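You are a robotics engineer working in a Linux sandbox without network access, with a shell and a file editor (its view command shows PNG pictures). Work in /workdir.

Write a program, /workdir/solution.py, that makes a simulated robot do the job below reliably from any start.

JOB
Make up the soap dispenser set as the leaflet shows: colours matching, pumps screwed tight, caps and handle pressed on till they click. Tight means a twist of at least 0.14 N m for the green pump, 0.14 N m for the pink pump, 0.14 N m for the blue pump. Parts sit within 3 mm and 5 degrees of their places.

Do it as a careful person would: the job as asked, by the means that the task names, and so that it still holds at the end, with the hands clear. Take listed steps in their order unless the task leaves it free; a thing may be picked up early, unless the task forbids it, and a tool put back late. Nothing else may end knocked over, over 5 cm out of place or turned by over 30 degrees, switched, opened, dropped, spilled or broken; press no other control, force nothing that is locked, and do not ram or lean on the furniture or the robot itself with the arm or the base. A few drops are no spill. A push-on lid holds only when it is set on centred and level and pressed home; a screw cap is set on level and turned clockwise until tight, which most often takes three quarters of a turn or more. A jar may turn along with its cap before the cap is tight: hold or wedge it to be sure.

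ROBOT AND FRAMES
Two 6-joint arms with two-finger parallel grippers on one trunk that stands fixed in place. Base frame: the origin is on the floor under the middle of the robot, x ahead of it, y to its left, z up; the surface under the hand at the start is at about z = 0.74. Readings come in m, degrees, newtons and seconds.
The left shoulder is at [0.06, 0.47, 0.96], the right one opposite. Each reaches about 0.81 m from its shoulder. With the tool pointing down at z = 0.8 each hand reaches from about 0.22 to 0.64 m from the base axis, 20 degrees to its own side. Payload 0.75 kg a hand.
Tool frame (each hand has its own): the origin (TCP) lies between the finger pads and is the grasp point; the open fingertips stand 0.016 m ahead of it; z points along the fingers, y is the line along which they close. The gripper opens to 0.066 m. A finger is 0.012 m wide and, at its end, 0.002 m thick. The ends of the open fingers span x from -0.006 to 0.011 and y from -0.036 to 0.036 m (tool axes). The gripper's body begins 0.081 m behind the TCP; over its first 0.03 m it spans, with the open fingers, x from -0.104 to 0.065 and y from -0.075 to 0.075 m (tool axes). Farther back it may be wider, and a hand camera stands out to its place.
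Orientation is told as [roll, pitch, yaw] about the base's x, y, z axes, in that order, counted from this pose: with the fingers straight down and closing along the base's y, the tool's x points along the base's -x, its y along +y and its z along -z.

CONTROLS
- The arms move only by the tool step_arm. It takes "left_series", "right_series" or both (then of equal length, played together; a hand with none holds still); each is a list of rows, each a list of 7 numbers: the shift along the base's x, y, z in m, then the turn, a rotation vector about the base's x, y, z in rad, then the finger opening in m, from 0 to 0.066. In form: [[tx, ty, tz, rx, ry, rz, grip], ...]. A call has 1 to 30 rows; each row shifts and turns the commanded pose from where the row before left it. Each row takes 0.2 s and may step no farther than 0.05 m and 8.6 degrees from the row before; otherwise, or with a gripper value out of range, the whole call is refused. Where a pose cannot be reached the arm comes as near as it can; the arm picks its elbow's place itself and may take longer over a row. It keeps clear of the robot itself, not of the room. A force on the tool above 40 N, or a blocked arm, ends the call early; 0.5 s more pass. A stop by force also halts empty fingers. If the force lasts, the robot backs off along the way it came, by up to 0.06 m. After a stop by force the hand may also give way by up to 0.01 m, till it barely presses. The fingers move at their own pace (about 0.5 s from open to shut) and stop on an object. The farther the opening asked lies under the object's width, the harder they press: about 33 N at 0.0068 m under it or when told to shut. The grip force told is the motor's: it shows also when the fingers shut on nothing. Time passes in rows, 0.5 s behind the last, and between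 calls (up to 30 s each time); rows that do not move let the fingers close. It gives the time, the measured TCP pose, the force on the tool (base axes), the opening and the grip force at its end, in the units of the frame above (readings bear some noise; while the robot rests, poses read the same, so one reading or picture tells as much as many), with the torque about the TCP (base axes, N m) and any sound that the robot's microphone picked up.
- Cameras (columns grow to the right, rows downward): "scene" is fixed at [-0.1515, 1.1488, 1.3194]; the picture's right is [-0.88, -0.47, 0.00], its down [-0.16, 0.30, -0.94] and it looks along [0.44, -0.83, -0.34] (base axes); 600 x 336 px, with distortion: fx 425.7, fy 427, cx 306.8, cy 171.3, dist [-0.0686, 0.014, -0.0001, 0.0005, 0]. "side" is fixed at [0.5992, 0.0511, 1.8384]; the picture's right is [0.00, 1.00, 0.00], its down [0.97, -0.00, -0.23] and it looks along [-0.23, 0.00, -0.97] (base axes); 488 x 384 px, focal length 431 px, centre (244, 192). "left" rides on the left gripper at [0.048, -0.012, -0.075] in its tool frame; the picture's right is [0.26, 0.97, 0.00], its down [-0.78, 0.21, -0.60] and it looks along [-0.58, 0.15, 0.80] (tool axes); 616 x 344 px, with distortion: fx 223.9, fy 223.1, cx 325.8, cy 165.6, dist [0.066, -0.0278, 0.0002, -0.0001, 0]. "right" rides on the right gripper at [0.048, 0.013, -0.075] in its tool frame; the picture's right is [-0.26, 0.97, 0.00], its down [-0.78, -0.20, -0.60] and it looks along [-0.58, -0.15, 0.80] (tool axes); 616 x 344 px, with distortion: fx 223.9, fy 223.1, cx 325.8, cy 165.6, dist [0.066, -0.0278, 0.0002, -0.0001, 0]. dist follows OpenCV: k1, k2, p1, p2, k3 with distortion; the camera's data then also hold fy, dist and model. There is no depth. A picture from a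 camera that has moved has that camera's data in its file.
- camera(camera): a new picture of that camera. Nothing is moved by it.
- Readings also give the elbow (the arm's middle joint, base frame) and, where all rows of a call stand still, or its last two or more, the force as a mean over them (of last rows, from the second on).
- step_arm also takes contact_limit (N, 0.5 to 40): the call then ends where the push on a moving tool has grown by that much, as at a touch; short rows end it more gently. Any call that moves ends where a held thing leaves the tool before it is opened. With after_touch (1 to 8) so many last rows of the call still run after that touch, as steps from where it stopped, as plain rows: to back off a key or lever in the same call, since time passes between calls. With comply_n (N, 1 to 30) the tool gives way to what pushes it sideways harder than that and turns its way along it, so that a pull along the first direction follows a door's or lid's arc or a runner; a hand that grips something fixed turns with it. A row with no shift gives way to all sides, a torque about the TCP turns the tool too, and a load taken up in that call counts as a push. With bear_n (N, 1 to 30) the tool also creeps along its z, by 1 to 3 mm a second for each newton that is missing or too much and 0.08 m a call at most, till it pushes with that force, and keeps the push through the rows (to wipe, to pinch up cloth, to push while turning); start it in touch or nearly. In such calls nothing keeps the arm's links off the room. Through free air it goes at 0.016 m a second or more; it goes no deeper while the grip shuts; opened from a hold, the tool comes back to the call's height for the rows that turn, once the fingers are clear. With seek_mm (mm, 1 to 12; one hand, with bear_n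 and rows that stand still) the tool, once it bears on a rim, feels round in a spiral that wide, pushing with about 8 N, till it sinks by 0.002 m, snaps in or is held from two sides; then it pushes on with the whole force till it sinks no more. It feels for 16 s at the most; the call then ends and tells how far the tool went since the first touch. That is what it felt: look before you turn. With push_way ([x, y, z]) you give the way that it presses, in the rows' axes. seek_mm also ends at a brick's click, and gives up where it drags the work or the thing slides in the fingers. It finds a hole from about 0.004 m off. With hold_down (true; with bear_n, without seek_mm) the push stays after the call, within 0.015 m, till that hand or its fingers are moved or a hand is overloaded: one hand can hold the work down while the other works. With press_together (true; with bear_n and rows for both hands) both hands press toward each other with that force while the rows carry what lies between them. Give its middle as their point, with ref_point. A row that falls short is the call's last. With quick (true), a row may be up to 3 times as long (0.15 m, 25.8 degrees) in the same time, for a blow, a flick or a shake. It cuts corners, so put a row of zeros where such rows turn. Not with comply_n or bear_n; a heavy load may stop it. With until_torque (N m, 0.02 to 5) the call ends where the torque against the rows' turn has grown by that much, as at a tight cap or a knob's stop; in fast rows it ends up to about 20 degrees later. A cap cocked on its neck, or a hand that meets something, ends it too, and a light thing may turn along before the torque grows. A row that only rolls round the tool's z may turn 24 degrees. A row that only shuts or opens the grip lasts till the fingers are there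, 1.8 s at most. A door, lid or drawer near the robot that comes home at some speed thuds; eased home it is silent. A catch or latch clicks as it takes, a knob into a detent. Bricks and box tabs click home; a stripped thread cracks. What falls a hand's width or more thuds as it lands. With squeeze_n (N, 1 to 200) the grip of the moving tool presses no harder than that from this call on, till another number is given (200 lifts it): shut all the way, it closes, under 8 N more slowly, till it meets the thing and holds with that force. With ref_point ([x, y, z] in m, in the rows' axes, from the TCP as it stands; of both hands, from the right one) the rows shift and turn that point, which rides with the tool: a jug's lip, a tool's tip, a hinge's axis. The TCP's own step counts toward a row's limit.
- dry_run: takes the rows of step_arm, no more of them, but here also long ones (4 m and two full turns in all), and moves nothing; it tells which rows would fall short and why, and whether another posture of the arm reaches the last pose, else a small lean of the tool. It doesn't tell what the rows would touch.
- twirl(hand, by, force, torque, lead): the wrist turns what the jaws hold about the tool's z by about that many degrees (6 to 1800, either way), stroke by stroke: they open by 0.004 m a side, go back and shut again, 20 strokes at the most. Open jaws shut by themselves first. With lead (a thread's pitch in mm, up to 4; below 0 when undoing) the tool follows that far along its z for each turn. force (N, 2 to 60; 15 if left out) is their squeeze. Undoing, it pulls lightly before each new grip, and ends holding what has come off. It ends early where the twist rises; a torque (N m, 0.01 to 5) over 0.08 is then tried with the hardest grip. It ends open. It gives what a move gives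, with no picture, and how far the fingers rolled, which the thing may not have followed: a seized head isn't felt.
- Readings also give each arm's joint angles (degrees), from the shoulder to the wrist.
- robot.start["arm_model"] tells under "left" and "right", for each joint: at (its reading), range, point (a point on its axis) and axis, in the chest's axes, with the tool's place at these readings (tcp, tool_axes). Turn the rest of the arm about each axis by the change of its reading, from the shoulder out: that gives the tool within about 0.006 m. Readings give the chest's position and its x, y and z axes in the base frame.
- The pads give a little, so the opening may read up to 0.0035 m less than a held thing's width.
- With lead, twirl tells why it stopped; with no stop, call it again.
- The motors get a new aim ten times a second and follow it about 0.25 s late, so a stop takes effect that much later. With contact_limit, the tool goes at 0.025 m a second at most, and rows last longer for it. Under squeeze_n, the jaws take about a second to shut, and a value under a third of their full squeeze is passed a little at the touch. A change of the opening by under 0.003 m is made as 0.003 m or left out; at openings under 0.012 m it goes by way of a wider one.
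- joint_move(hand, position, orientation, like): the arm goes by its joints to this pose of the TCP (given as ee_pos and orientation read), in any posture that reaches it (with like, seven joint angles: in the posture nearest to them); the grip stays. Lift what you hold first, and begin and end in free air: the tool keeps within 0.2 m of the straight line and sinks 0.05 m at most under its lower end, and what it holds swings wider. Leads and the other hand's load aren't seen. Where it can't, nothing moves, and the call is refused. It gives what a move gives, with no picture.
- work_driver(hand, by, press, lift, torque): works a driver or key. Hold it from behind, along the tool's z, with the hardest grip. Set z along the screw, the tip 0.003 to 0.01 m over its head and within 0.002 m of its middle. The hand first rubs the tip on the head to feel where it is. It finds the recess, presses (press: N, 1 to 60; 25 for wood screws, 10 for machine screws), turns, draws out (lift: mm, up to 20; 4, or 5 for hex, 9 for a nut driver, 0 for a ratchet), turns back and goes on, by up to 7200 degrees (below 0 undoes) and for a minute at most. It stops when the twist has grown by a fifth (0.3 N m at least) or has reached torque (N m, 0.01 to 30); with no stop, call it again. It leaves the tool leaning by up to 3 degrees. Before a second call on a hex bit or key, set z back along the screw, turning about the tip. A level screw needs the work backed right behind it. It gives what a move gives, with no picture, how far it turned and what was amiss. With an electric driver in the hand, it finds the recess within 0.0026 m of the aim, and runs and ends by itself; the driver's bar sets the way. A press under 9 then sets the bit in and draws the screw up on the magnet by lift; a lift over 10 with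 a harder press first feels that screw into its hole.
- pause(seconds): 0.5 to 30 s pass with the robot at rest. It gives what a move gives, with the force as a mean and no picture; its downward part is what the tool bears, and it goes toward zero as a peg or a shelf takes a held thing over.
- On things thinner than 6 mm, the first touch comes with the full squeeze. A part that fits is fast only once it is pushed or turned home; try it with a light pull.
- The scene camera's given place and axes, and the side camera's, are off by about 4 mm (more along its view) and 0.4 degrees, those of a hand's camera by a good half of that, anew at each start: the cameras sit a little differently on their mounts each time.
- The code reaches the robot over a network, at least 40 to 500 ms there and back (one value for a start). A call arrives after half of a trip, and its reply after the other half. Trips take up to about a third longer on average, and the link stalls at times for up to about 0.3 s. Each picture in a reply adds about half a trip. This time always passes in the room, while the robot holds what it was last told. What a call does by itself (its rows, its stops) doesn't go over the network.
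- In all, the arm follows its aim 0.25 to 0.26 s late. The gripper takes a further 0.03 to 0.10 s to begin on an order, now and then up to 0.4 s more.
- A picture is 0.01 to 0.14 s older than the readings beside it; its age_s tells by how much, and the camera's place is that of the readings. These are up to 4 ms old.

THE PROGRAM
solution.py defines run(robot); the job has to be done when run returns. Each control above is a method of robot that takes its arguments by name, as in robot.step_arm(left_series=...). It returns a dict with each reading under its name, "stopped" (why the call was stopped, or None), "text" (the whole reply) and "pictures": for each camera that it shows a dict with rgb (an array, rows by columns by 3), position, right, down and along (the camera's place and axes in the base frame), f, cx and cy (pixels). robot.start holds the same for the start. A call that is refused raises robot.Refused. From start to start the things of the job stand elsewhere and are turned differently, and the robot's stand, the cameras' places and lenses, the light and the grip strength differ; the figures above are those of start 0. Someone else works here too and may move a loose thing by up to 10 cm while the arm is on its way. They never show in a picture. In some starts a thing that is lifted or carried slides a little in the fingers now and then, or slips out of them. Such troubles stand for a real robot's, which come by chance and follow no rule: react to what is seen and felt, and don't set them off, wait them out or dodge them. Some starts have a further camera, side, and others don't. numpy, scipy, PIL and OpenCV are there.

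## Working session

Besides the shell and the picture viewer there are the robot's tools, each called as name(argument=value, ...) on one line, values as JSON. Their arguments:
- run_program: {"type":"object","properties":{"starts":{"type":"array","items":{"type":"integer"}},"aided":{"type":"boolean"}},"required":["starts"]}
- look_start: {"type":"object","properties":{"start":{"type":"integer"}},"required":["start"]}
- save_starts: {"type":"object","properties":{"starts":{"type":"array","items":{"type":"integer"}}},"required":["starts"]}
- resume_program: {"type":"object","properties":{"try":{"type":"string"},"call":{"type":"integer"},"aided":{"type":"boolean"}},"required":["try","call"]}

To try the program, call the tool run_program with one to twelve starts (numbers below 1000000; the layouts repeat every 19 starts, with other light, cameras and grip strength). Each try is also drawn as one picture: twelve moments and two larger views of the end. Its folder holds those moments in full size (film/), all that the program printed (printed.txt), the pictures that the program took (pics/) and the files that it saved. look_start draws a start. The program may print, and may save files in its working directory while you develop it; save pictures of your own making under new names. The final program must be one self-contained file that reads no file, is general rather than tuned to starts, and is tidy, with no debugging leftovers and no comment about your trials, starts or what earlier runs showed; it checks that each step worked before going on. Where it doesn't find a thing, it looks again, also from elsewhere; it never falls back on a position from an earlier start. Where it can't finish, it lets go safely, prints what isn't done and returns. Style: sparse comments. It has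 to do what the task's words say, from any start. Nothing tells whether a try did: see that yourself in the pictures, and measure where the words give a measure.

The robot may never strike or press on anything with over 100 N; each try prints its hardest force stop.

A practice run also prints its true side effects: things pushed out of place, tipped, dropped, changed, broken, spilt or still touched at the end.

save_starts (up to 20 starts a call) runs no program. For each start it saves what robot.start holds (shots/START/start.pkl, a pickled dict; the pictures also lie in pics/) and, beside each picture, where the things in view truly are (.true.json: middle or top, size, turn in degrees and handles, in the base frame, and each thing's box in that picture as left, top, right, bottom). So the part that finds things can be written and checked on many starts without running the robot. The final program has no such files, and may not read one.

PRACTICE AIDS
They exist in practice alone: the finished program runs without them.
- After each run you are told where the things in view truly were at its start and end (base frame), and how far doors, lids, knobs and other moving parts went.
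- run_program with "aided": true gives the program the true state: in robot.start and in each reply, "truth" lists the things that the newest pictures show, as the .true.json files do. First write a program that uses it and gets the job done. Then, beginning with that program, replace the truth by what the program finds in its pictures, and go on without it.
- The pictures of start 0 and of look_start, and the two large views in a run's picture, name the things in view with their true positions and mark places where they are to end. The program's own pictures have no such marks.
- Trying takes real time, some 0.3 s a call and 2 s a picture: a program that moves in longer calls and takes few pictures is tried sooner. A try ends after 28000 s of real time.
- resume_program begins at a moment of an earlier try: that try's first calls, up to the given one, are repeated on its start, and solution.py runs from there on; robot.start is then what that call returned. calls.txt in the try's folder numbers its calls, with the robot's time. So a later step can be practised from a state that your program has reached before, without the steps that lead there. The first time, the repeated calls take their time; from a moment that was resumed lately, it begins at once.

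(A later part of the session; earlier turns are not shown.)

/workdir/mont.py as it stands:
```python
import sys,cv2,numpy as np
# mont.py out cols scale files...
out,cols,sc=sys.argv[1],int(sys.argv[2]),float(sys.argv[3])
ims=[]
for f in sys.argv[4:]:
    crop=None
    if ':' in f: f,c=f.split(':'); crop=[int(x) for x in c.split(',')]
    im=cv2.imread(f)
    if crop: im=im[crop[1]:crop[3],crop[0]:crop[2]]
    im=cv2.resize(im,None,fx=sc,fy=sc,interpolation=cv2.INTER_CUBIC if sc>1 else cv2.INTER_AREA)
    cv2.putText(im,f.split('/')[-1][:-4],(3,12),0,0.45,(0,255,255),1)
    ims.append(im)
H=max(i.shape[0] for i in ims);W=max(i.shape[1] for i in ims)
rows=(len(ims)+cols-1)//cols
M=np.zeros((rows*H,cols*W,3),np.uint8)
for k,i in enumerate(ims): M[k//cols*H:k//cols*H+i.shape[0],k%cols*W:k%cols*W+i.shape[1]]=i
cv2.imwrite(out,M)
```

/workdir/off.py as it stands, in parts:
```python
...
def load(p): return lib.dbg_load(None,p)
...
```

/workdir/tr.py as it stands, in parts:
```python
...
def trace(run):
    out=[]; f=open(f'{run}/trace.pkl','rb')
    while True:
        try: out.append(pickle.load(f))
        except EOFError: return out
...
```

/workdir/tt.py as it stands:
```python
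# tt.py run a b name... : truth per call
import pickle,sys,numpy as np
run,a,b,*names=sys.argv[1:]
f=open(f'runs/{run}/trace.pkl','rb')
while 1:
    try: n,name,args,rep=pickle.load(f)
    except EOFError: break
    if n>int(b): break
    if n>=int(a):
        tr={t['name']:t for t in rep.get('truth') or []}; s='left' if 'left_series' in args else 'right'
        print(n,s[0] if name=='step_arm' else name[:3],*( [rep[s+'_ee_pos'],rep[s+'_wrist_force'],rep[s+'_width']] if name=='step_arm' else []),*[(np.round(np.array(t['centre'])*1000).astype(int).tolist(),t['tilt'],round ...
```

run_program(starts=[212,213,214,215,216,217,218,219,220,221,222,223], aided=true)

```text
start 212: the program ran to its end; ended at 1359 s after 642 calls; force stops 0; side effects: none; picture: runs/041_start212/film.png
truly, at the start (base frame, m): green bottle middle [0.483, 0.055, 0.802], turned -175.0 degrees; pink bottle middle [0.398, 0.294, 0.802], turned -130.0 degrees; blue bottle middle [0.389, 0.137, 0.802], turned 116.0 degrees; price ticket middle [0.46, -0.05, 0.77], turned -90.0 degrees; green pump middle [0.42, -0.27, 0.823], turned -90.0 degrees; green cap middle [0.463, -0.49, 0.767], turned 163.0 degrees; pink pump middle [0.42, -0.345, 0.823], turned -90.0 degrees; pink cap middle [0.438, -0.155, 0.767], turned 74.0 degrees; blue pump middle [0.42, -0.42, 0.823], turned -90.0 degrees; blue cap middle [0.387, -0.494, 0.767], turned 10.0 degrees; carrying handle middle [0.455, 0.2, 0.843], turned -90.0 degrees; bottle carrier middle [0.304, -0.07, 0.766], turned -90.0 degrees; pump board middle [0.385, -0.07, 0.788], turned -90.0 degrees
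truly, at the end (base frame, m): green bottle middle [0.312, -0.014, 0.808], turned -91.0 degrees; pink bottle middle [0.312, -0.072, 0.808], turned -91.0 degrees; blue bottle middle [0.311, -0.129, 0.808], turned -90.0 degrees; price ticket middle [0.273, -0.07, 0.776], turned -91.0 degrees; green pump middle [0.312, -0.014, 0.834], turned 72.0 degrees; green cap middle [0.312, -0.014, 0.884], turned -97.0 degrees; pink pump middle [0.312, -0.072, 0.834], turned 28.0 degrees; pink cap middle [0.312, -0.072, 0.884], turned 84.0 degrees; blue pump middle [0.311, -0.129, 0.834], turned 155.0 degrees; blue cap middle [0.311, -0.129, 0.884], turned 13.0 degrees; carrying handle middle [0.311, -0.072, 0.85], turned -91.0 degrees; orange lead middle [0.49, 0.574, 0.743]
The set is made up.

start 213: the program ran to its end; ended at 1289 s after 571 calls; force stops 0; side effects: none; picture: runs/041_start213/film.png
truly, at the start (base frame, m): green bottle middle [0.543, 0.056, 0.802], turned -46.0 degrees; pink bottle middle [0.487, 0.184, 0.802], turned 79.0 degrees; blue bottle middle [0.311, 0.254, 0.802], turned -118.0 degrees; price ticket middle [0.46, 0.1, 0.77], turned -90.0 degrees; green pump middle [0.42, -0.12, 0.823], turned -90.0 degrees; green cap middle [0.486, -0.086, 0.767], turned 30.0 degrees; pink pump middle [0.42, -0.195, 0.823], turned -90.0 degrees; pink cap middle [0.34, -0.196, 0.767], turned -12.0 degrees; blue pump middle [0.42, -0.27, 0.823], turned -90.0 degrees; blue cap middle [0.317, -0.34, 0.767], turned -146.0 degrees; carrying handle middle [0.455, 0.35, 0.843], turned -90.0 degrees; bottle carrier middle [0.304, 0.08, 0.766], turned -90.0 degrees; pump board middle [0.385, 0.08, 0.788], turned -90.0 degrees; leaflet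 middle [0.712, 0.115, 0.873], turned -86.0 degrees
truly, at the end (base frame, m): green bottle middle [0.311, 0.135, 0.808], turned -90.0 degrees; pink bottle middle [0.309, 0.078, 0.808], turned -90.0 degrees; blue bottle middle [0.308, 0.02, 0.808], turned -90.0 degrees; price ticket middle [0.271, 0.079, 0.776], turned -91.0 degrees; green pump middle [0.311, 0.135, 0.834], turned -131.0 degrees; green cap middle [0.311, 0.135, 0.884], turned -32.0 degrees; pink pump middle [0.309, 0.078, 0.834], turned 150.0 degrees; pink cap middle [0.309, 0.078, 0.884], turned 28.0 degrees; blue pump middle [0.308, 0.02, 0.834], turned -16.0 degrees; blue cap middle [0.308, 0.02, 0.884], turned -109.0 degrees; carrying handle middle [0.309, 0.077, 0.85], turned -91.0 degrees
The set is made up.

start 214: the program ran to its end; ended at 1192 s after 551 calls; force stops 0; side effects: none; picture: runs/041_start214/film.png
truly, at the start (base frame, m): green bottle middle [0.464, -0.209, 0.802], turned 63.0 degrees; pink bottle middle [0.513, 0.188, 0.802], turned -78.0 degrees; blue bottle middle [0.404, 0.185, 0.802], turned -7.0 degrees; price ticket middle [0.46, -0.1, 0.77], turned -90.0 degrees; green pump middle [0.42, -0.32, 0.823], turned -90.0 degrees; green cap middle [0.391, -0.104, 0.767], turned 1.0 degrees; pink pump middle [0.42, -0.395, 0.823], turned -90.0 degrees; pink cap middle [0.296, -0.266, 0.767], turned -174.0 degrees; blue pump middle [0.42, -0.47, 0.823], turned -90.0 degrees; blue cap middle [0.274, -0.529, 0.767], turned -166.0 degrees; carrying handle middle [0.455, 0.15, 0.843], turned -90.0 degrees; orange lead middle [0.49, 0.524, 0.743]; orange plug middle [0.596, 0.496, 0.747], turned -90.0 degrees; orange plug middle [0.596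, 0.552, 0.747], turned -90.0 degrees; blue lead middle [0.49, 0.692, 0.743]
truly, at the end (base frame, m): green bottle middle [0.307, -0.062, 0.808], turned -94.0 degrees; pink bottle middle [0.305, -0.12, 0.808], turned -92.0 degrees; blue bottle middle [0.303, -0.178, 0.808], turned -91.0 degrees; price ticket middle [0.266, -0.117, 0.776], turned -93.0 degrees; green pump middle [0.307, -0.062, 0.834], turned 113.0 degrees; green cap middle [0.307, -0.062, 0.884], turned 107.0 degrees; pink pump middle [0.305, -0.12, 0.834], turned -120.0 degrees; pink cap middle [0.305, -0.12, 0.884], turned -165.0 degrees; blue pump middle [0.303, -0.178, 0.834], turned 175.0 degrees; blue cap middle [0.303, -0.178, 0.884], turned -117.0 degrees; carrying handle middle [0.305, -0.119, 0.85], turned -92.0 degrees; orange lead middle [0.49, 0.524, 0.743]; blue lead middle [0.49, 0.692, 0.743]
The set is made up.

start 215: the program ran to its end; ended at 1275 s after 566 calls; force stops 0; side effects: none; picture: runs/041_start215/film.png
truly, at the start (base frame, m): green bottle middle [0.477, 0.054, 0.802], turned -68.0 degrees; pink bottle middle [0.627, 0.063, 0.802], turned 104.0 degrees; blue bottle middle [0.384, 0.304, 0.802], turned -34.0 degrees; price ticket middle [0.56, -0.1, 0.77], turned -90.0 degrees; green pump middle [0.52, -0.32, 0.823], turned -90.0 degrees; green cap middle [0.511, -0.094, 0.767], turned -153.0 degrees; pink pump middle [0.52, -0.395, 0.823], turned -90.0 degrees; pink cap middle [0.617, -0.468, 0.767], turned 77.0 degrees; blue pump middle [0.52, -0.47, 0.823], turned -90.0 degrees; blue cap middle [0.556, -0.229, 0.767], turned -3.0 degrees; carrying handle middle [0.555, 0.15, 0.843], turned -90.0 degrees; bottle carrier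 middle [0.404, -0.12, 0.766], turned -90.0 degrees; pump board middle [0.485, -0.12, 0.788], turned -90.0 degrees; blue lead middle [0.59, 0.692, 0.743]; orange lead middle [0.59, 0.524, 0.743]; green lead middle [0.59, 0.86, 0.743]
truly, at the end (base frame, m): green bottle middle [0.412, -0.063, 0.808], turned -91.0 degrees; pink bottle middle [0.409, -0.121, 0.808], turned -91.0 degrees; blue bottle middle [0.407, -0.179, 0.808], turned -91.0 degrees; price ticket middle [0.372, -0.119, 0.776], turned -92.0 degrees; green pump middle [0.412, -0.063, 0.834], turned -70.0 degrees; green cap middle [0.412, -0.063, 0.884], turned -121.0 degrees; pink pump middle [0.409, -0.121, 0.834], turned 134.0 degrees; pink cap middle [0.409, -0.121, 0.884], turned 116.0 degrees; blue pump middle [0.407, -0.179, 0.834], turned 78.0 degrees; blue cap middle [0.407, -0.179, 0.884], turned -5.0 degrees; carrying handle middle [0.41, -0.121, 0.85], turned -92.0 degrees
The set is made up.

start 216: the program ran to its end; ended at 1228 s after 539 calls; force stops 0; side effects: none; picture: runs/041_start216/film.png
truly, at the start (base frame, m): green bottle middle [0.484, 0.196, 0.802], turned 53.0 degrees; pink bottle middle [0.636, 0.252, 0.802], turned -129.0 degrees; blue bottle middle [0.451, 0.375, 0.802], turned -35.0 degrees; price ticket middle [0.56, -0.05, 0.77], turned -90.0 degrees; green pump middle [0.52, -0.27, 0.823], turned -90.0 degrees; green cap middle [0.4, -0.472, 0.767], turned 134.0 degrees; pink pump middle [0.52, -0.345, 0.823], turned -90.0 degrees; pink cap middle [0.583, -0.368, 0.767], turned 56.0 degrees; blue pump middle [0.52, -0.42, 0.823], turned -90.0 degrees; blue cap middle [0.55, -0.185, 0.767], turned 171.0 degrees; carrying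 handle middle [0.555, 0.2, 0.843], turned -90.0 degrees; blue lead middle [0.59, 0.742, 0.743]; orange lead middle [0.59, 0.574, 0.743]
truly, at the end (base frame, m): green bottle middle [0.412, -0.012, 0.808], turned -91.0 degrees; pink bottle middle [0.411, -0.071, 0.808], turned -91.0 degrees; blue bottle middle [0.41, -0.129, 0.808], turned -91.0 degrees; price ticket middle [0.373, -0.071, 0.776], turned -91.0 degrees; green pump middle [0.412, -0.012, 0.834], turned -174.0 degrees; green cap middle [0.412, -0.012, 0.884], turned -175.0 degrees; pink pump middle [0.411, -0.071, 0.834], turned -35.0 degrees; pink cap middle [0.411, -0.071, 0.884], turned 108.0 degrees; blue pump middle [0.41, -0.129, 0.834], turned -162.0 degrees; blue cap middle [0.41, -0.129, 0.884], turned 163.0 degrees; carrying handle middle [0.411, -0.071, 0.85], turned -91.0 degrees
The set is made up.

start 217: the program ran to its end; ended at 1194 s after 565 calls; force stops 0; side effects: none; picture: runs/041_start217/film.png
truly, at the start (base frame, m): green bottle middle [0.306, 0.549, 0.765], turned -175.0 degrees; pink bottle middle [0.552, 0.141, 0.802], turned 50.0 degrees; blue bottle middle [0.395, 0.184, 0.802], turned -65.0 degrees; price ticket middle [0.51, 0.05, 0.77], turned -90.0 degrees; green pump middle [0.47, -0.17, 0.823], turned -90.0 degrees; green cap middle [0.532, -0.356, 0.767], turned -160.0 degrees; pink pump middle [0.47, -0.245, 0.823], turned -90.0 degrees; pink cap middle [0.363, -0.145, 0.767], turned 33.0 degrees; blue pump middle [0.47, -0.32, 0.823], turned -90.0 degrees; blue cap middle [0.42, -0.413, 0.767], turned -135.0 degrees; carrying handle middle [0.505, 0.3, 0.843], turned -90.0 degrees; bottle carrier middle [0.354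, 0.03, 0.766], turned -90.0 degrees; pump board middle [0.435, 0.03, 0.788], turned -90.0 degrees
truly, at the end (base frame, m): green bottle middle [0.368, 0.084, 0.808], turned -94.0 degrees; pink bottle middle [0.364, 0.026, 0.808], turned -93.0 degrees; blue bottle middle [0.361, -0.031, 0.808], turned -93.0 degrees; price ticket middle [0.326, 0.029, 0.776], turned -94.0 degrees; green pump middle [0.368, 0.084, 0.834], turned 122.0 degrees; green cap middle [0.368, 0.084, 0.884], turned 125.0 degrees; pink pump middle [0.364, 0.026, 0.834], turned -158.0 degrees; pink cap middle [0.364, 0.026, 0.884], turned 42.0 degrees; blue pump middle [0.361, -0.031, 0.834], turned -58.0 degrees; blue cap middle [0.361, -0.031, 0.884], turned -111.0 degrees; carrying handle middle [0.364, 0.026, 0.85], turned -94.0 degrees
The set is made up.

start 218: the program ran to its end; ended at 1162 s after 538 calls; force stops 0; side effects: none; picture: runs/041_start218/film.png
truly, at the start (base frame, m): green bottle middle [0.368, 0.17, 0.802], turned -56.0 degrees; pink bottle middle [0.636, 0.217, 0.802], turned 55.0 degrees; blue bottle middle [0.395, 0.383, 0.802], turned -144.0 degrees; price ticket middle [0.56, 0.0, 0.77], turned -90.0 degrees; green pump middle [0.52, -0.22, 0.823], turned -90.0 degrees; green cap middle [0.405, -0.314, 0.767], turned 41.0 degrees; pink pump middle [0.52, -0.295, 0.823], turned -90.0 degrees; pink cap middle [0.476, -0.045, 0.767], turned 87.0 degrees; blue pump middle [0.52, -0.37, 0.823], turned -90.0 degrees; blue cap middle [0.443, -0.381, 0.767], turned -135.0 degrees; carrying handle middle [0.555, 0.25, 0.843], turned -90.0 degrees; bottle carrier middle [0.404, -0.02, 0.766], turned -90.0 degrees; pump board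 middle [0.485, -0.02, 0.788], turned -90.0 degrees
truly, at the end (base frame, m): green bottle middle [0.41, 0.039, 0.808], turned -92.0 degrees; pink bottle middle [0.41, -0.019, 0.808], turned -92.0 degrees; blue bottle middle [0.409, -0.077, 0.808], turned -90.0 degrees; price ticket middle [0.372, -0.018, 0.776], turned -91.0 degrees; green pump middle [0.41, 0.039, 0.834], turned -79.0 degrees; green cap middle [0.41, 0.039, 0.884], turned 49.0 degrees; pink pump middle [0.41, -0.019, 0.834], turned -160.0 degrees; pink cap middle [0.41, -0.019, 0.884], turned 23.0 degrees; blue pump middle [0.409, -0.077, 0.834], turned 44.0 degrees; blue cap middle [0.409, -0.077, 0.884], turned -88.0 degrees; carrying handle middle [0.41, -0.019, 0.85], turned -91.0 degrees
The set is made up.

start 219: the program ran to its end; ended at 1339 s after 528 calls; force stops 0; side effects: none; picture: runs/041_start219/film.png
truly, at the start (base frame, m): green bottle middle [0.337, 0.257, 0.802], turned -52.0 degrees; pink bottle middle [0.413, 0.068, 0.802], turned 91.0 degrees; blue bottle middle [0.355, 0.378, 0.802], turned 33.0 degrees; price ticket middle [0.46, 0.0, 0.77], turned -90.0 degrees; green pump middle [0.42, -0.22, 0.823], turned -90.0 degrees; green cap middle [0.262, -0.191, 0.767], turned -164.0 degrees; pink pump middle [0.42, -0.295, 0.823], turned -90.0 degrees; pink cap middle [0.267, -0.39, 0.767], turned 82.0 degrees; blue pump middle [0.42, -0.37, 0.823], turned -90.0 degrees; blue cap middle [0.524, -0.231, 0.767], turned -89.0 degrees; carrying handle middle [0.455, 0.25, 0.843], turned -90.0 degrees; bottle carrier middle [0.304, -0.02, 0.766], turned -90.0 degrees; pump board middle [0.385, -0.02, 0.788], turned -90.0 degrees
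truly, at the end (base frame, m): green bottle middle [0.309, 0.04, 0.808], turned -92.0 degrees; pink bottle middle [0.306, -0.018, 0.808], turned -91.0 degrees; blue bottle middle [0.305, -0.076, 0.808], turned -93.0 degrees; price ticket middle [0.269, -0.017, 0.776], turned -92.0 degrees; green pump middle [0.309, 0.04, 0.834], turned -84.0 degrees; green cap middle [0.309, 0.04, 0.884], turned -162.0 degrees; pink pump middle [0.306, -0.018, 0.834], turned 134.0 degrees; pink cap middle [0.306, -0.018, 0.884], turned 106.0 degrees; blue pump middle [0.305, -0.076, 0.834], turned -124.0 degrees; blue cap middle [0.305, -0.076, 0.884], turned -64.0 degrees; carrying handle middle [0.307, -0.018, 0.85], turned -92.0 degrees; orange lead middle [0.49, 0.624, 0.743]
The set is made up.

start 220: the program ran to its end; ended at 1211 s after 540 calls; force stops 0; side effects: none; picture: runs/041_start220/film.png
truly, at the start (base frame, m): green bottle middle [0.392, 0.088, 0.802], turned -22.0 degrees; pink bottle middle [0.332, 0.403, 0.802], turned 72.0 degrees; blue bottle middle [0.388, 0.268, 0.802], turned 49.0 degrees; price ticket middle [0.46, 0.0, 0.77], turned -90.0 degrees; green pump middle [0.42, -0.22, 0.823], turned -90.0 degrees; green cap middle [0.403, -0.083, 0.767], turned -157.0 degrees; pink pump middle [0.42, -0.295, 0.823], turned -90.0 degrees; pink cap middle [0.348, -0.464, 0.767], turned -32.0 degrees; blue pump middle [0.42, -0.37, 0.823], turned -90.0 degrees; blue cap middle [0.482, -0.282, 0.767], turned -130.0 degrees; carrying handle middle [0.455, 0.25, 0.843], turned -90.0 degrees; bottle carrier middle [0.304, -0.02, 0.766], turned -90.0 degrees; pump board middle [0.385, -0.02, 0.788], turned -90.0 degrees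; leaflet middle [0.701, -0.092, 0.873], turned -93.0 degrees
truly, at the end (base frame, m): green bottle middle [0.31, 0.038, 0.808], turned -92.0 degrees; pink bottle middle [0.309, -0.021, 0.808], turned -89.0 degrees; blue bottle middle [0.308, -0.079, 0.808], turned -92.0 degrees; price ticket middle [0.27, -0.02, 0.776], turned -91.0 degrees; green pump middle [0.31, 0.038, 0.834], turned -134.0 degrees; green cap middle [0.31, 0.038, 0.884], turned -141.0 degrees; pink pump middle [0.309, -0.021, 0.834], turned 154.0 degrees; pink cap middle [0.309, -0.021, 0.884], turned 35.0 degrees; blue pump middle [0.308, -0.079, 0.834], turned -137.0 degrees; blue cap middle [0.308, -0.079, 0.884], turned -45.0 degrees; carrying handle middle [0.309, -0.021, 0.85], turned -91.0 degrees; orange lead middle [0.49, 0.624, 0.743]
The set is made up.

start 221: the program ran to its end; ended at 2045 s after 684 calls; force stops 0; side effects: none; picture: runs/041_start221/film.png
truly, at the start (base frame, m): green bottle middle [0.356, 0.359, 0.802], turned 105.0 degrees; pink bottle middle [0.362, 0.189, 0.802], turned -135.0 degrees; blue bottle middle [0.446, 0.362, 0.802], turned 137.0 degrees; price ticket middle [0.56, 0.0, 0.77], turned -90.0 degrees; green pump middle [0.52, -0.22, 0.823], turned -90.0 degrees; green cap middle [0.384, -0.196, 0.767], turned -41.0 degrees; pink pump middle [0.52, -0.295, 0.823], turned -90.0 degrees; pink cap middle [0.445, -0.461, 0.767], turned 95.0 degrees; blue pump middle [0.52, -0.37, 0.823], turned -90.0 degrees; blue cap middle [0.612, -0.217, 0.767], turned -166.0 degrees; carrying handle middle [0.555, 0.25, 0.843], turned -90.0 degrees; bottle carrier middle [0.404, -0.02, 0.766], turned -90.0 degrees; pump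 board middle [0.485, -0.02, 0.788], turned -90.0 degrees
truly, at the end (base frame, m): green bottle middle [0.409, 0.04, 0.808], turned -90.0 degrees; pink bottle middle [0.407, -0.019, 0.808], turned -92.0 degrees; blue bottle middle [0.406, -0.077, 0.808], turned -93.0 degrees; price ticket middle [0.37, -0.017, 0.776], turned -91.0 degrees; green pump middle [0.409, 0.04, 0.834], turned 144.0 degrees; green cap middle [0.409, 0.04, 0.884], turned -32.0 degrees; pink pump middle [0.407, -0.019, 0.834], turned -1.0 degrees; pink cap middle [0.407, -0.019, 0.884], turned 141.0 degrees; blue pump middle [0.406, -0.077, 0.834], turned 104.0 degrees; blue cap middle [0.406, -0.077, 0.884], turned -128.0 degrees; carrying handle middle [0.368, -0.011, 0.787], turned -86.0 degrees
Stopped: the handle was not found. Not done: handle.

start 222: the program ran to its end; ended at 1377 s after 579 calls; force stops 0; side effects: none; picture: runs/041_start222/film.png
truly, at the start (base frame, m): green bottle middle [0.399, 0.299, 0.802], turned -12.0 degrees; pink bottle middle [0.379, 0.489, 0.802], turned 145.0 degrees; blue bottle middle [0.523, 0.333, 0.802], turned -160.0 degrees; price ticket middle [0.46, 0.1, 0.77], turned -90.0 degrees; green pump middle [0.42, -0.12, 0.823], turned -90.0 degrees; green cap middle [0.359, -0.293, 0.767], turned -130.0 degrees; pink pump middle [0.42, -0.195, 0.823], turned -90.0 degrees; pink cap middle [0.253, -0.343, 0.767], turned -81.0 degrees; blue pump middle [0.42, -0.27, 0.823], turned -90.0 degrees; blue cap middle [0.521, -0.25, 0.767], turned -82.0 degrees; carrying handle middle [0.455, 0.35, 0.843], turned -90.0 degrees; bottle carrier middle [0.304, 0.08, 0.766], turned -90.0 degrees; pump board middle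 [0.385, 0.08, 0.788], turned -90.0 degrees; leaflet middle [0.688, 0.014, 0.873], turned -87.0 degrees
truly, at the end (base frame, m): green bottle middle [0.307, 0.137, 0.808], turned -92.0 degrees; pink bottle middle [0.305, 0.079, 0.808], turned -90.0 degrees; blue bottle middle [0.304, 0.022, 0.808], turned -91.0 degrees; price ticket middle [0.267, 0.08, 0.776], turned -92.0 degrees; green pump middle [0.307, 0.137, 0.834], turned -81.0 degrees; green cap middle [0.307, 0.137, 0.884], turned -35.0 degrees; pink pump middle [0.305, 0.079, 0.834], turned 110.0 degrees; pink cap middle [0.305, 0.079, 0.884], turned -23.0 degrees; blue pump middle [0.304, 0.022, 0.834], turned -157.0 degrees; blue cap middle [0.304, 0.022, 0.884], turned -55.0 degrees; carrying handle middle [0.305, 0.079, 0.85], turned -92.0 degrees
The set is made up.

start 223: the program ran to its end; ended at 1482 s after 597 calls; force stops 0; side effects: none; picture: runs/041_start223/film.png
truly, at the start (base frame, m): green bottle middle [0.312, 0.231, 0.802], turned -34.0 degrees; pink bottle middle [0.338, 0.446, 0.802], turned -81.0 degrees; blue bottle middle [0.565, 0.336, 0.802], turned 53.0 degrees; price ticket middle [0.51, 0.05, 0.77], turned -90.0 degrees; green pump middle [0.47, -0.17, 0.823], turned -90.0 degrees; green cap middle [0.516, -0.043, 0.767], turned -116.0 degrees; pink pump middle [0.47, -0.245, 0.823], turned -90.0 degrees; pink cap middle [0.443, -0.403, 0.767], turned 124.0 degrees; blue pump middle [0.47, -0.32, 0.823], turned -90.0 degrees; blue cap middle [0.549, -0.369, 0.767], turned -92.0 degrees; carrying handle middle [0.505, 0.3, 0.843], turned -90.0 degrees; bottle carrier middle [0.354, 0.03, 0.766], turned -90.0 degrees; pump board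 middle [0.435, 0.03, 0.788], turned -90.0 degrees
truly, at the end (base frame, m): green bottle middle [0.358, 0.087, 0.808], turned -91.0 degrees; pink bottle middle [0.356, 0.03, 0.808], turned -91.0 degrees; blue bottle middle [0.352, -0.029, 0.808], turned -90.0 degrees; price ticket middle [0.317, 0.03, 0.776], turned -92.0 degrees; green pump middle [0.358, 0.087, 0.834], turned -178.0 degrees; green cap middle [0.358, 0.087, 0.884], turned -58.0 degrees; pink pump middle [0.356, 0.03, 0.834], turned -13.0 degrees; pink cap middle [0.356, 0.03, 0.884], turned 139.0 degrees; blue pump middle [0.352, -0.029, 0.834], turned 87.0 degrees; blue cap middle [0.352, -0.029, 0.884], turned -67.0 degrees; carrying handle middle [0.508, 0.082, 0.755], turned -4.0 degrees
Stopped: no hand can bring the handle to its place. Not done: handle.
```

```bash
cd /workdir; python3 ck.py runs/041_* | grep -v wedge | cut -c1-160; for s in 221 223; do echo == $s; awk '/CHECKPOINT handle/,0' runs/041_start$s/log.txt | grep -vE "settle|^travel|^fit [0-9]" | sed 's/np.int64//g' | cut -c1-170 | uniq | head -32; done
```

```text
041_start212 tilts {} labels [0, 0, 1] fmax 32 clicks 4
     green pump | TROUBLE 162 the green pump is not tight
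     handle 516 |    ! 525 ['stopped in row 6 (left hand): the held thing left the tool; the commanded pose is now the measured one']
     handle 516 | TROUBLE 525 the handle slipped out of the hand
     handle 516 | MISSING handle
     handle 516 | MISSING handle
     handle 516 | MISSING handle
041_start213 tilts {} labels [1, 1, 1] fmax 31 clicks 4
     green bottle | TROUBLE 35 the green bottle does not go in
     pink bottle | MISSING handle
     pink bottle | MISSING handle
     green pump | MISSING handle
     green pump | MISSING handle
041_start214 tilts {} labels [-2, 0, 1] fmax 30 clicks 4
     blue pump | TROUBLE 349 the blue pump is not tight
041_start215 tilts {} labels [1, 1, 1] fmax 32 clicks 4
     green pump | MISSING handle
     green cap | MISSING handle
041_start216 tilts {} labels [0, 0, 0] fmax 34 clicks 4
041_start217 tilts {} labels [0, 1, 1] fmax 30 clicks 4
041_start218 tilts {} labels [-1, -1, 1] fmax 32 clicks 4
041_start219 tilts {} labels [0, 1, -1] fmax 31 clicks 4
041_start220 tilts {} labels [-1, 2, -1] fmax 30 clicks 4
041_start221 tilts {'carrying handle': 117} labels [-4, -6, -7] fmax 31 clicks 3
     handle 515 |    ! 524 ['stopped in row 1 (left hand): the held thing left the tool; the commanded pose is now the measured one']
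     handle 515 | TROUBLE 524 the right hand was stopped on its way
     handle 515 | TROUBLE 524 the handle slipped out of the hand
     handle 515 | TROUBLE 578 the handle is not in its place
     handle 515 | TROUBLE 612 the handle was not found
     handle 515 | TROUBLE 645 the handle was not found
     handle 515 | TROUBLE 682 the handle was not found
041_start222 tilts {} labels [0, 2, 1] fmax 29 clicks 4
     blue pump | TROUBLE 350 the blue pump is not tight
     ticket 485 | TROUBLE 515 the ticket does not go in
041_start223 tilts {'carrying handle': 88} labels [-87, -87, -86] fmax 34 clicks 3
     handle 518 | MISSING carrier
     handle 518 | TROUBLE 534 the carrier has been moved
     handle 518 | TROUBLE 542 the handle cannot be set down in this grasp
     handle 518 |    ! 545 ["stopped in row 2 (left hand): the force on the tool changed by as much as was asked; the commanded pose now lies on the row's line,
     handle 518 | TROUBLE 583 the handle was not found
     handle 518 | TROUBLE 595 no hand can bring the handle to its place
== 221
CHECKPOINT handle 515 time 1227.6 05:10:24
plan handle 38 left tilt 24 
  truth handle true [145. 270.  94.] tilt 0 yaw -90.0 est-true [-0.   0.5  0.4] lean 0.1
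gripped handle 0.0166 33.3 [-0.85 -0.33 -1.4   0.08  0.08  0.08]
   ! 524 ['stopped in row 1 (left hand): the held thing left the tool; the commanded pose is now the measured one']
TROUBLE 524 the right hand was stopped on its way
TROUBLE 524 the handle slipped out of the hand
shows_board [(93, 85), (106, 84), (57, 53), (148, 134), (184, 180), (110, 110)]
search handle [(0.52, 320.0, 119.0, 3.0, 88), (0.52, 322.0, 42.0, 3.0, 88), (0.51, 322.0, 138.0, 3.0, 88)]
  truth handle true [145. 270.  94.] tilt 0 yaw -90.0 est-true [-0.3  0.5  0.4] lean 0.1
plan handle 37 left tilt 30 
  truth handle true [145. 270.  94.] tilt 0 yaw -90.0 est-true [-0.2  0.5  0.4] lean 0.1
gripped handle 0.0166 32.9 [ 0.09 -0.21  0.11  0.07 -0.27  0.05]
  truth handle true [ -1.   4. 141.] tilt 1 yaw -92.0 est-true [-4.7 -0.1  0.4] lean 2.5
  truth carrier true [-8.  2. 17.] tilt 0 yaw -91.0 est-true [-0.4 -0.6 -0. ] lean 0.0
  truth handle true [ -0.   5. 139.] tilt 1 yaw -92.0 est-true [-4.7 -0.5 -0.1] lean 2.2
enter handle [ 0.49  0.54 -1.75] [ 6.4 -6.  -0.1]
enter handle [ 1.77 -1.32 -0.33] [ 1.2 -2.1 -0.8]
enter handle [ 0.03  0.25 -0.51] [-0.9  0.7 -2.1]
enter handle [ 1.45 -0.54 -3.06] [ 4.  -3.9  0. ]
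lower handle [-0.72 -0.8   3.41] [ 0.6 -0.9  1.9]
press 9 [401.78 -10.93 940.92] [-3.8  2.3  6.8] 0.0167
press 16 [399.81 -10.89 940.6 ] [-4.9  1.3 15.1] 0.0169
press 22 [397.75 -11.05 939.7 ] [-0.6 -1.7 21.4] 0.0169
confirm handle ((89), (0)) 0.0
  truth handle true [-42.   9.  38.] tilt 117 yaw -86.0 est-true [39.2 -7.9 66. ] lean 0.0
  truth carrier true [-8.  2. 17.] tilt 0 yaw -91.0 est-true [-0.8 -0.8 -0. ] lean 0.0
confirm handle ((208), (3)) -0.0
  truth handle true [-42.   9.  38.] tilt 117 yaw -86.0 est-true [40.4 -7.  66. ] lean 0.8
  truth carrier true [-8.  2. 17.] tilt 0 yaw -91.0 est-true [-0.4 -0.9  0. ] lean 0.0
TROUBLE 578 the handle is not in its place
shows_board [(88, 80), (105, 101), (55, 55), (148, 134), (180, 178), (111, 111)]
== 223
CHECKPOINT handle 518 time 1137.5 05:09:18
plan handle 12 left tilt 0 
  truth handle true [145. 270.  94.] tilt 0 yaw -90.0 est-true [0.  0.8 0.4] lean 0.1
gripped handle 0.0163 29.5 [ 0.62  0.66 -0.43 -0.13  0.01 -0.03]
MISSING carrier
TROUBLE 534 the carrier has been moved
shows_board [(162, 158), (100, 100), (91, 86)]
search carrier [(0.44, -0.0, -65.0, 0.0, 0), (0.44, 4.0, -4.0, 0.0, 0), (0.43, -3.0, -17.0, 0.0, 0)]
  truth carrier true [-11.  -1.  17.] tilt 0 yaw -92.0 est-true [ -3.3 -60.4   0.3] lean 0.0
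TROUBLE 542 the handle cannot be set down in this grasp
   ! 545 ["stopped in row 2 (left hand): the force on the tool changed by as much as was asked; the commanded pose now lies on the row's line, as far along as the tool go
shows_board [(131, 118), (107, 104), (77, 72), (158, 155), (100, 100), (96, 90)]
search handle [(0.46, 77.0, 288.0, -6.0, 88), (0.45, 239.0, 650.0, -6.0, 88), (0.45, 210.0, 651.0, -6.0, 88)]
search handle [(0.68, 442.0, 488.0, -6.0, 88), (0.67, 445.0, 464.0, -6.0, 88), (0.67, 89.0, 425.0, -6.0, 88)]
search handle [(0.71, 445.0, 464.0, -6.0, 88), (0.68, 432.0, 511.0, -6.0, 88), (0.68, 442.0, 488.0, -6.0, 88)]
search handle [(0.63, 63.0, -80.0, 3.0, 88), (0.62, 46.0, -87.0, 3.0, 88), (0.61, -95.0, -76.0, 3.0, 88)]
search handle [(0.74, 442.0, 488.0, -6.0, 88), (0.72, 432.0, 511.0, -6.0, 88), (0.72, 445.0, 469.0, -6.0, 88)]
search handle [(0.61, -83.0, -80.0, 3.0, 88), (0.59, 451.0, -35.0, -6.0, 88), (0.58, 89.0, -30.0, -6.0, 88)]
search handle [(0.74, 442.0, 488.0, -6.0, 88), (0.73, 445.0, 469.0, -6.0, 88), (0.73, 432.0, 511.0, -6.0, 88)]
search handle [(0.6, 258.0, -627.0, 3.0, 88), (0.57, 379.0, -561.0, 3.0, 88), (0.57, 266.0, -298.0, -6.0, 88)]
search handle [(0.81, 46.0, -87.0, 3.0, 88), (0.8, 63.0, -80.0, 3.0, 88), (0.77, 28.0, -92.0, 3.0, 88)]
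search handle [(0.68, 46.0, -82.0, 3.0, 88), (0.65, 28.0, -92.0, 3.0, 88), (0.63, -296.0, -135.0, -6.0, 88)]
search handle [(0.8, 46.0, -87.0, 3.0, 88), (0.78, 63.0, -80.0, 3.0, 88), (0.77, 442.0, 488.0, -6.0, 88)]
search handle [(0.53, 136.0, -40.0, 3.0, 88), (0.51, 117.0, -37.0, 3.0, 88), (0.49, -121.0, 241.0, 3.0, 88)]
search handle [(0.78, -83.0, 250.0, 3.0, 88), (0.77, 442.0, 488.0, -6.0, 88), (0.77, 46.0, -87.0, 3.0, 88)]
search handle [(0.68, -136.0, 229.0, 3.0, 88), (0.67, -121.0, 241.0, 3.0, 88), (0.63, 90.0, -51.0, 3.0, 88)]
search handle [(0.83, 46.0, -87.0, 3.0, 88), (0.81, 63.0, -80.0, 3.0, 88), (0.8, -83.0, 250.0, 3.0, 88)]
search handle [(0.72, 28.0, -87.0, 3.0, 88), (0.7, -126.0, 226.0, 3.0, 88), (0.69, 46.0, -87.0, 3.0, 88)]
TROUBLE 583 the handle was not found
shows_board [(131, 116), (107, 104), (80, 72), (159, 156), (99, 98), (90, 84)]
search handle [(0.82, 46.0, -87.0, 3.0, 88), (0.79, 442.0, 488.0, -6.0, 88), (0.79, 445.0, 469.0, -6.0, 88)]
search handle [(0.7, 136.0, -40.0, 3.0, 88), (0.7, 46.0, -87.0, 3.0, 88), (0.7, 193.0, 317.0, 3.0, 88)]
```

```bash
cd /workdir && awk '/CHECKPOINT handle/,0' runs/041_start221/log.txt | grep -E "^fit 5(5|6)[0-9]" | cut -c1-220 | uniq; awk '/CHECKPOINT handle/,0' runs/041_start223/log.txt | grep -vE "settle" | head -36 | cut -c1-230; python3 tt.py 041_start223 524 548 "carrying handle" | cut -c1-200; ls runs/041_start221/ov | awk '$0>"0545" && $0<"0570"' | tr '\n' ' '; ls runs/041_start223/ov | awk '$0>"0518" && $0<"0545"' | tr '\n' ' '
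```

```text
fit 551 ['l', 'r'] boar:144/205 carr:86/88 tick:23/29 hand:160/253 grbo:8/9 pibo:31/42 blbo:46/64 grpu:7/7 pipu:13/14 blpu:18/21 grca:16/17 pica:51/52 blca:61/61
fit 554 ['r'] boar:91/115 carr:55/56 hand:71/130 grbo:18/18 pibo:22/22 blbo:26/38 grpu:1/5 pipu:8/8 blpu:8/8 grca:10/11 pica:22/22 blca:20/21
CHECKPOINT handle 518 time 1137.5 05:09:18
plan handle 12 left tilt 0 
travel left 3 45 [508.1  304.35 971.02] [ 1.11 -2.07  1.09 -0.31 -0.27 -0.17]
fit 521 ['l'] boar:93/148 hand:92/106
  truth handle true [145. 270.  94.] tilt 0 yaw -90.0 est-true [0.  0.8 0.4] lean 0.1
gripped handle 0.0163 29.5 [ 0.62  0.66 -0.43 -0.13  0.01 -0.03]
travel left 4 42 [361.52  33.05 985.67] [ 1.14 -0.22  0.18  0.2   0.15 -0.12]
travel right 4 76 [470.38 -56.14 878.39] [ 0.42  2.33 -5.68 -0.35  1.51 -0.41]
fit 534 ['l', 'r'] boar:62/256 carr:31/67 tick:9/18 hand:132/275 grbo:7/25 pibo:26/45 blbo:4/38 grpu:4/8 pipu:8/15 blpu:4/8 grca:8/30 pica:26/54 blca:8/21
MISSING carrier
TROUBLE 534 the carrier has been moved
travel left 5 45 [ 300.  500. 1100.] [-1.38  0.93  1.88  0.16 -0.05 -0.04]
travel right 1 25 [ 346.7  -128.95 1085.98] [ 2.21 -0.92  6.87  0.07 -0.47  0.72]
travel right 1 9 [ 491.95 -246.07 1072.09] [ 0.68  0.36 -0.61 -0.47  0.65  0.18]
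travel right 1 18 [ 284.73 -343.07 1085.98] [-1.34  0.2   1.63  0.07  0.01  0.12]
shows_board [(162, 158), (100, 100), (91, 86)]
search carrier [(0.44, -0.0, -65.0, 0.0, 0), (0.44, 4.0, -4.0, 0.0, 0), (0.43, -3.0, -17.0, 0.0, 0)]
fit 542 ['l', 'r'] boar:62/262 carr:40/55 tick:1/11 hand:134/245 grbo:0/44 pibo:0/39 blbo:0/37 grpu:0/14 pipu:0/9 blpu:0/8 grca:0/52 pica:0/21
fit 542 ['l', 'r'] boar:62/257 carr:32/68 tick:9/19 hand:146/260 grbo:8/20 pibo:22/45 blbo:4/37 pipu:7/15 blpu:4/8 grca:8/30 pica:26/54 blca:8/21
fit 542 ['l', 'r'] boar:62/257 carr:33/68 tick:10/19 hand:148/261 grbo:8/20 pibo:21/45 blbo:4/37 pipu:7/15 blpu:4/8 grca:8/30 pica:27/54 blca:9/20
fit 542 ['l', 'r'] boar:62/266 carr:41/65 tick:0/9 hand:135/244 grbo:0/40 pibo:0/19 blbo:0/35 grpu:0/16 grca:0/42 pica:0/7
fit 542 ['l', 'r'] boar:62/257 carr:31/68 tick:11/19 hand:147/260 grbo:8/20 pibo:21/45 blbo:4/37 pipu:7/15 blpu:4/8 grca:8/30 pica:26/54 blca:8/21
  truth carrier true [-11.  -1.  17.] tilt 0 yaw -92.0 est-true [ -3.3 -60.4   0.3] lean 0.0
TROUBLE 542 the handle cannot be set down in this grasp
TROUBLE 542 the handle cannot be set down in this grasp
travel left 1 32 [457.42  -3.1  972.29] [ 3.5   2.52 -0.08  0.31  0.1   0.46]
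   ! 545 ["stopped in row 2 (left hand): the force on the tool changed by as much as was asked; the commanded pose now lies on the row's line, as far along as the tool got"]
travel left 1 13 [ 343.59  129.03 1086.79] [ 0.79  0.7  -2.38  0.5   0.08 -0.02]
travel left 1 9 [ 489.03  244.83 1072.61] [-0.34 -0.77 -5.18  0.35  0.15 -0.1 ]
travel left 1 17 [ 282.    341.57 1086.79] [-1.15 -0.05 -0.81  0.14  0.09 -0.11]
travel right 1 17 [ 346.7  -128.95 1085.98] [ 1.53 -2.15  0.48 -0.16  0.08 -0.28]
travel right 1 9 [ 491.95 -246.07 1072.09] [-0.47  0.5   0.02 -0.35 -0.02  0.24]
travel right 1 17 [ 284.73 -343.07 1085.98] [ 0.53  2.42  0.58  0.34 -0.08  0.32]
shows_board [(131, 118), (107, 104), (77, 72), (158, 155), (100, 100), (96, 90)]
travel right 1 24 [ 470.65 -221.02 1099.06] [-0.74 -0.97  1.01 -0.09 -0.01 -0.17]
fit 562 ['r'] boar:162/167 carr:17/39 grbo:0/12 pibo:0/12 blbo:0/11 grca:0/23 pica:0/19 blca:0/9
524 l [0.5051, 0.3011, 0.9382] [1.2, -1.5, 1.6] 0.0386 ([505, 300, 843], 0, -90) 
525 l [0.5045, 0.3008, 0.9339] [2.0, -1.5, 1.4] 0.0386 ([505, 300, 843], 0, -90) 
526 l [0.5047, 0.3009, 0.9337] [2.5, -1.2, 3.5] 0.0163 ([505, 300, 843], 0, -90) 
527 l [0.5018, 0.3014, 0.9734] [0.0, 0.5, -4.7] 0.0163 ([503, 301, 883], 1, -90) 
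528 l [0.2163, 0.0852, 1.0614] [2.5, -6.5, 2.5] 0.0163 ([218, 84, 972], 1, -92) 
529 l [0.3558, 0.0298, 0.9846] [-6.5, 9.3, -2.8] 0.0163 ([357, 29, 895], 1, -92) 
530 r [0.2771, -0.3086, 1.0085] [-0.3, 0.7, -2.9] 0.066 ([358, 29, 895], 1, -92) 
531 r [0.4382, -0.1181, 0.9772] [-8.5, -4.5, -0.9] 0.066 ([359, 29, 895], 1, -92) 
532 r [0.4652, -0.066, 0.8718] [7.6, 4.1, -2.8] 0.066 ([359, 29, 895], 1, -92) 
533 cam ([359, 29, 895], 1, -92) 
534 cam ([359, 29, 895], 1, -92) 
535 l [0.3074, 0.495, 1.2253] [4.7, 0.3, 3.5] 0.0163 ([307, 497, 1136], 1, -2) 
536 l [0.2978, 0.4968, 1.1009] [4.2, 1.5, 2.2] 0.0163 ([298, 499, 1011], 1, -1) 
537 r [0.3459, -0.1437, 1.0934] [6.7, 6.3, 4.5] 0.066 ([297, 498, 1011], 1, -1) 
538 cam ([297, 498, 1011], 1, -1) 
539 r [0.485, -0.257, 1.0706] [-8.2, -4.5, -4.4] 0.066 ([297, 498, 1011], 1, -1) 
540 cam ([297, 498, 1011], 1, -1) 
541 r [0.2756, -0.3536, 1.0876] [4.0, 0.5, 3.3] 0.066 ([297, 498, 1011], 1, -1) 
542 cam ([297, 498, 1011], 1, -1) 
543 l [0.4545, -0.0045, 0.9713] [-7.7, 10.5, -3.8] 0.0142 ([469, -21, 890], 15, 1) 
544 l [0.4544, -0.0053, 0.971] [-7.7, 11.2, -3.3] 0.0142 ([470, -22, 889], 15, 1) 
545 l [0.4543, -0.0057, 0.9708] [0.3, -1.0, 1.0] 0.0142 ([470, -23, 889], 16, 1) 
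546 l [0.4552, -0.0064, 0.9695] [3.9, -4.4, 1.0] 0.0142 ([471, -24, 888], 16, 1) 
547 l [0.4554, -0.0068, 0.9653] [6.5, -8.6, 2.7] 0.0382 ([508, 82, 755], 88, -4) 
548 l [0.4559, -0.0073, 1.0019] [1.2, -1.2, -1.9] 0.0382 ([508, 82, 755], 88, -4) 
0550l.jpg 0551r.jpg 0554r.jpg 0518l.jpg 0521l.jpg 0533l.jpg 0534r.jpg 
```

View /workdir/runs/041_start223/film.png

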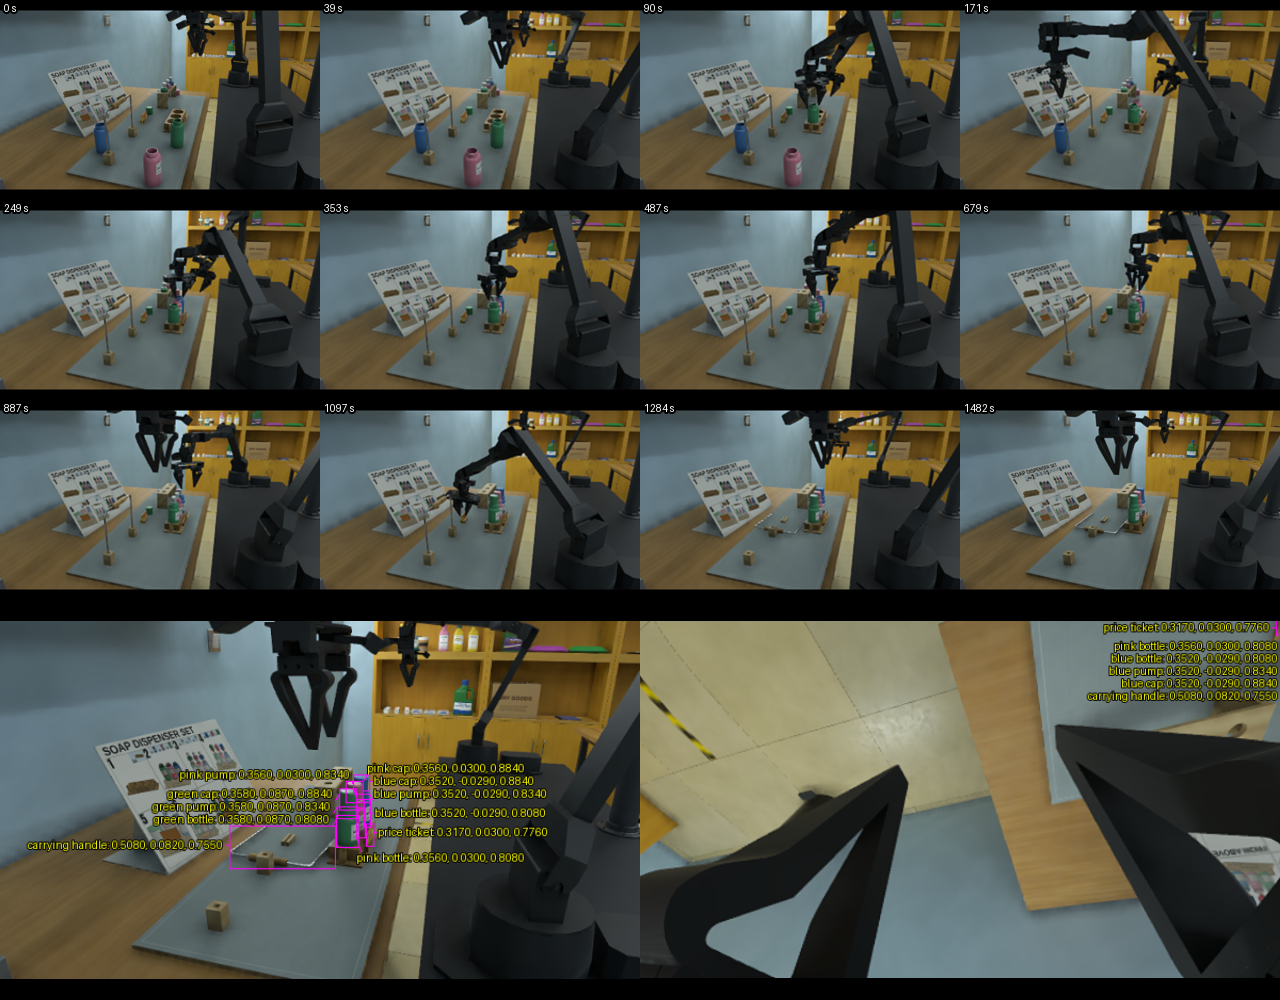

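```bash
cd /workdir && python3 mont.py m2.png 2 0.62 runs/041_start223/ov/0533l.jpg runs/041_start223/ov/0534r.jpg runs/041_start221/ov/0551r.jpg runs/041_start221/ov/0554r.jpg runs/041_start221/ov/0550l.jpg; python3 - <<'E'
import pickle,numpy as np
f=open('runs/041_start223/trace.pkl','rb')
while 1:
    n,name,a,r=pickle.load(f)
    if 531<=n<=535: print(n,name,r.get('time'),r.get('right_ee_pos'),r.get('right_orientation'),r.get('right_joint angles'),{k:(v['position'],v.get('age_s')) for k,v in r.get('pictures',{}).items()})
    if n==532: print(np.round(a['right_series'],3)[-6:],len(a['right_series']))
    if n>535: break
E
```

```text
531 step_arm 1195.3 [0.4382, -0.1181, 0.9772] [6.6, -39.1, 125.3] [29.3, 40.0, 0.0, 53.9, 37.9, 97.3, -97.2] {}
532 step_arm 1199.3 [0.4652, -0.066, 0.8718] [5.8, -42.2, 132.5] [32.0, 70.0, 0.0, 17.6, 41.2, 104.6, -96.4] {}
[[ 0.003  0.007 -0.013 -0.    -0.001 -0.     0.066]
 [ 0.002  0.005 -0.011 -0.    -0.    -0.     0.066]
 [ 0.001  0.003 -0.007 -0.    -0.    -0.     0.066]
 [ 0.     0.001 -0.002 -0.    -0.    -0.     0.066]
 [ 0.     0.     0.     0.     0.     0.     0.066]
 [ 0.     0.     0.     0.     0.     0.     0.066]] 17
533 camera None None None None {'left': (array([0.3482, 0.0788, 1.0596]), 0.038)}
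534 camera None None None None {'right': (array([ 0.5197, -0.1332,  0.8964]), 0.046)}
535 step_arm 1213.8 [0.4641, -0.0658, 0.8723] [6.2, -42.2, 132.4] [32.1, 69.8, 0.0, 17.9, 41.3, 104.7, -96.3] {}
```

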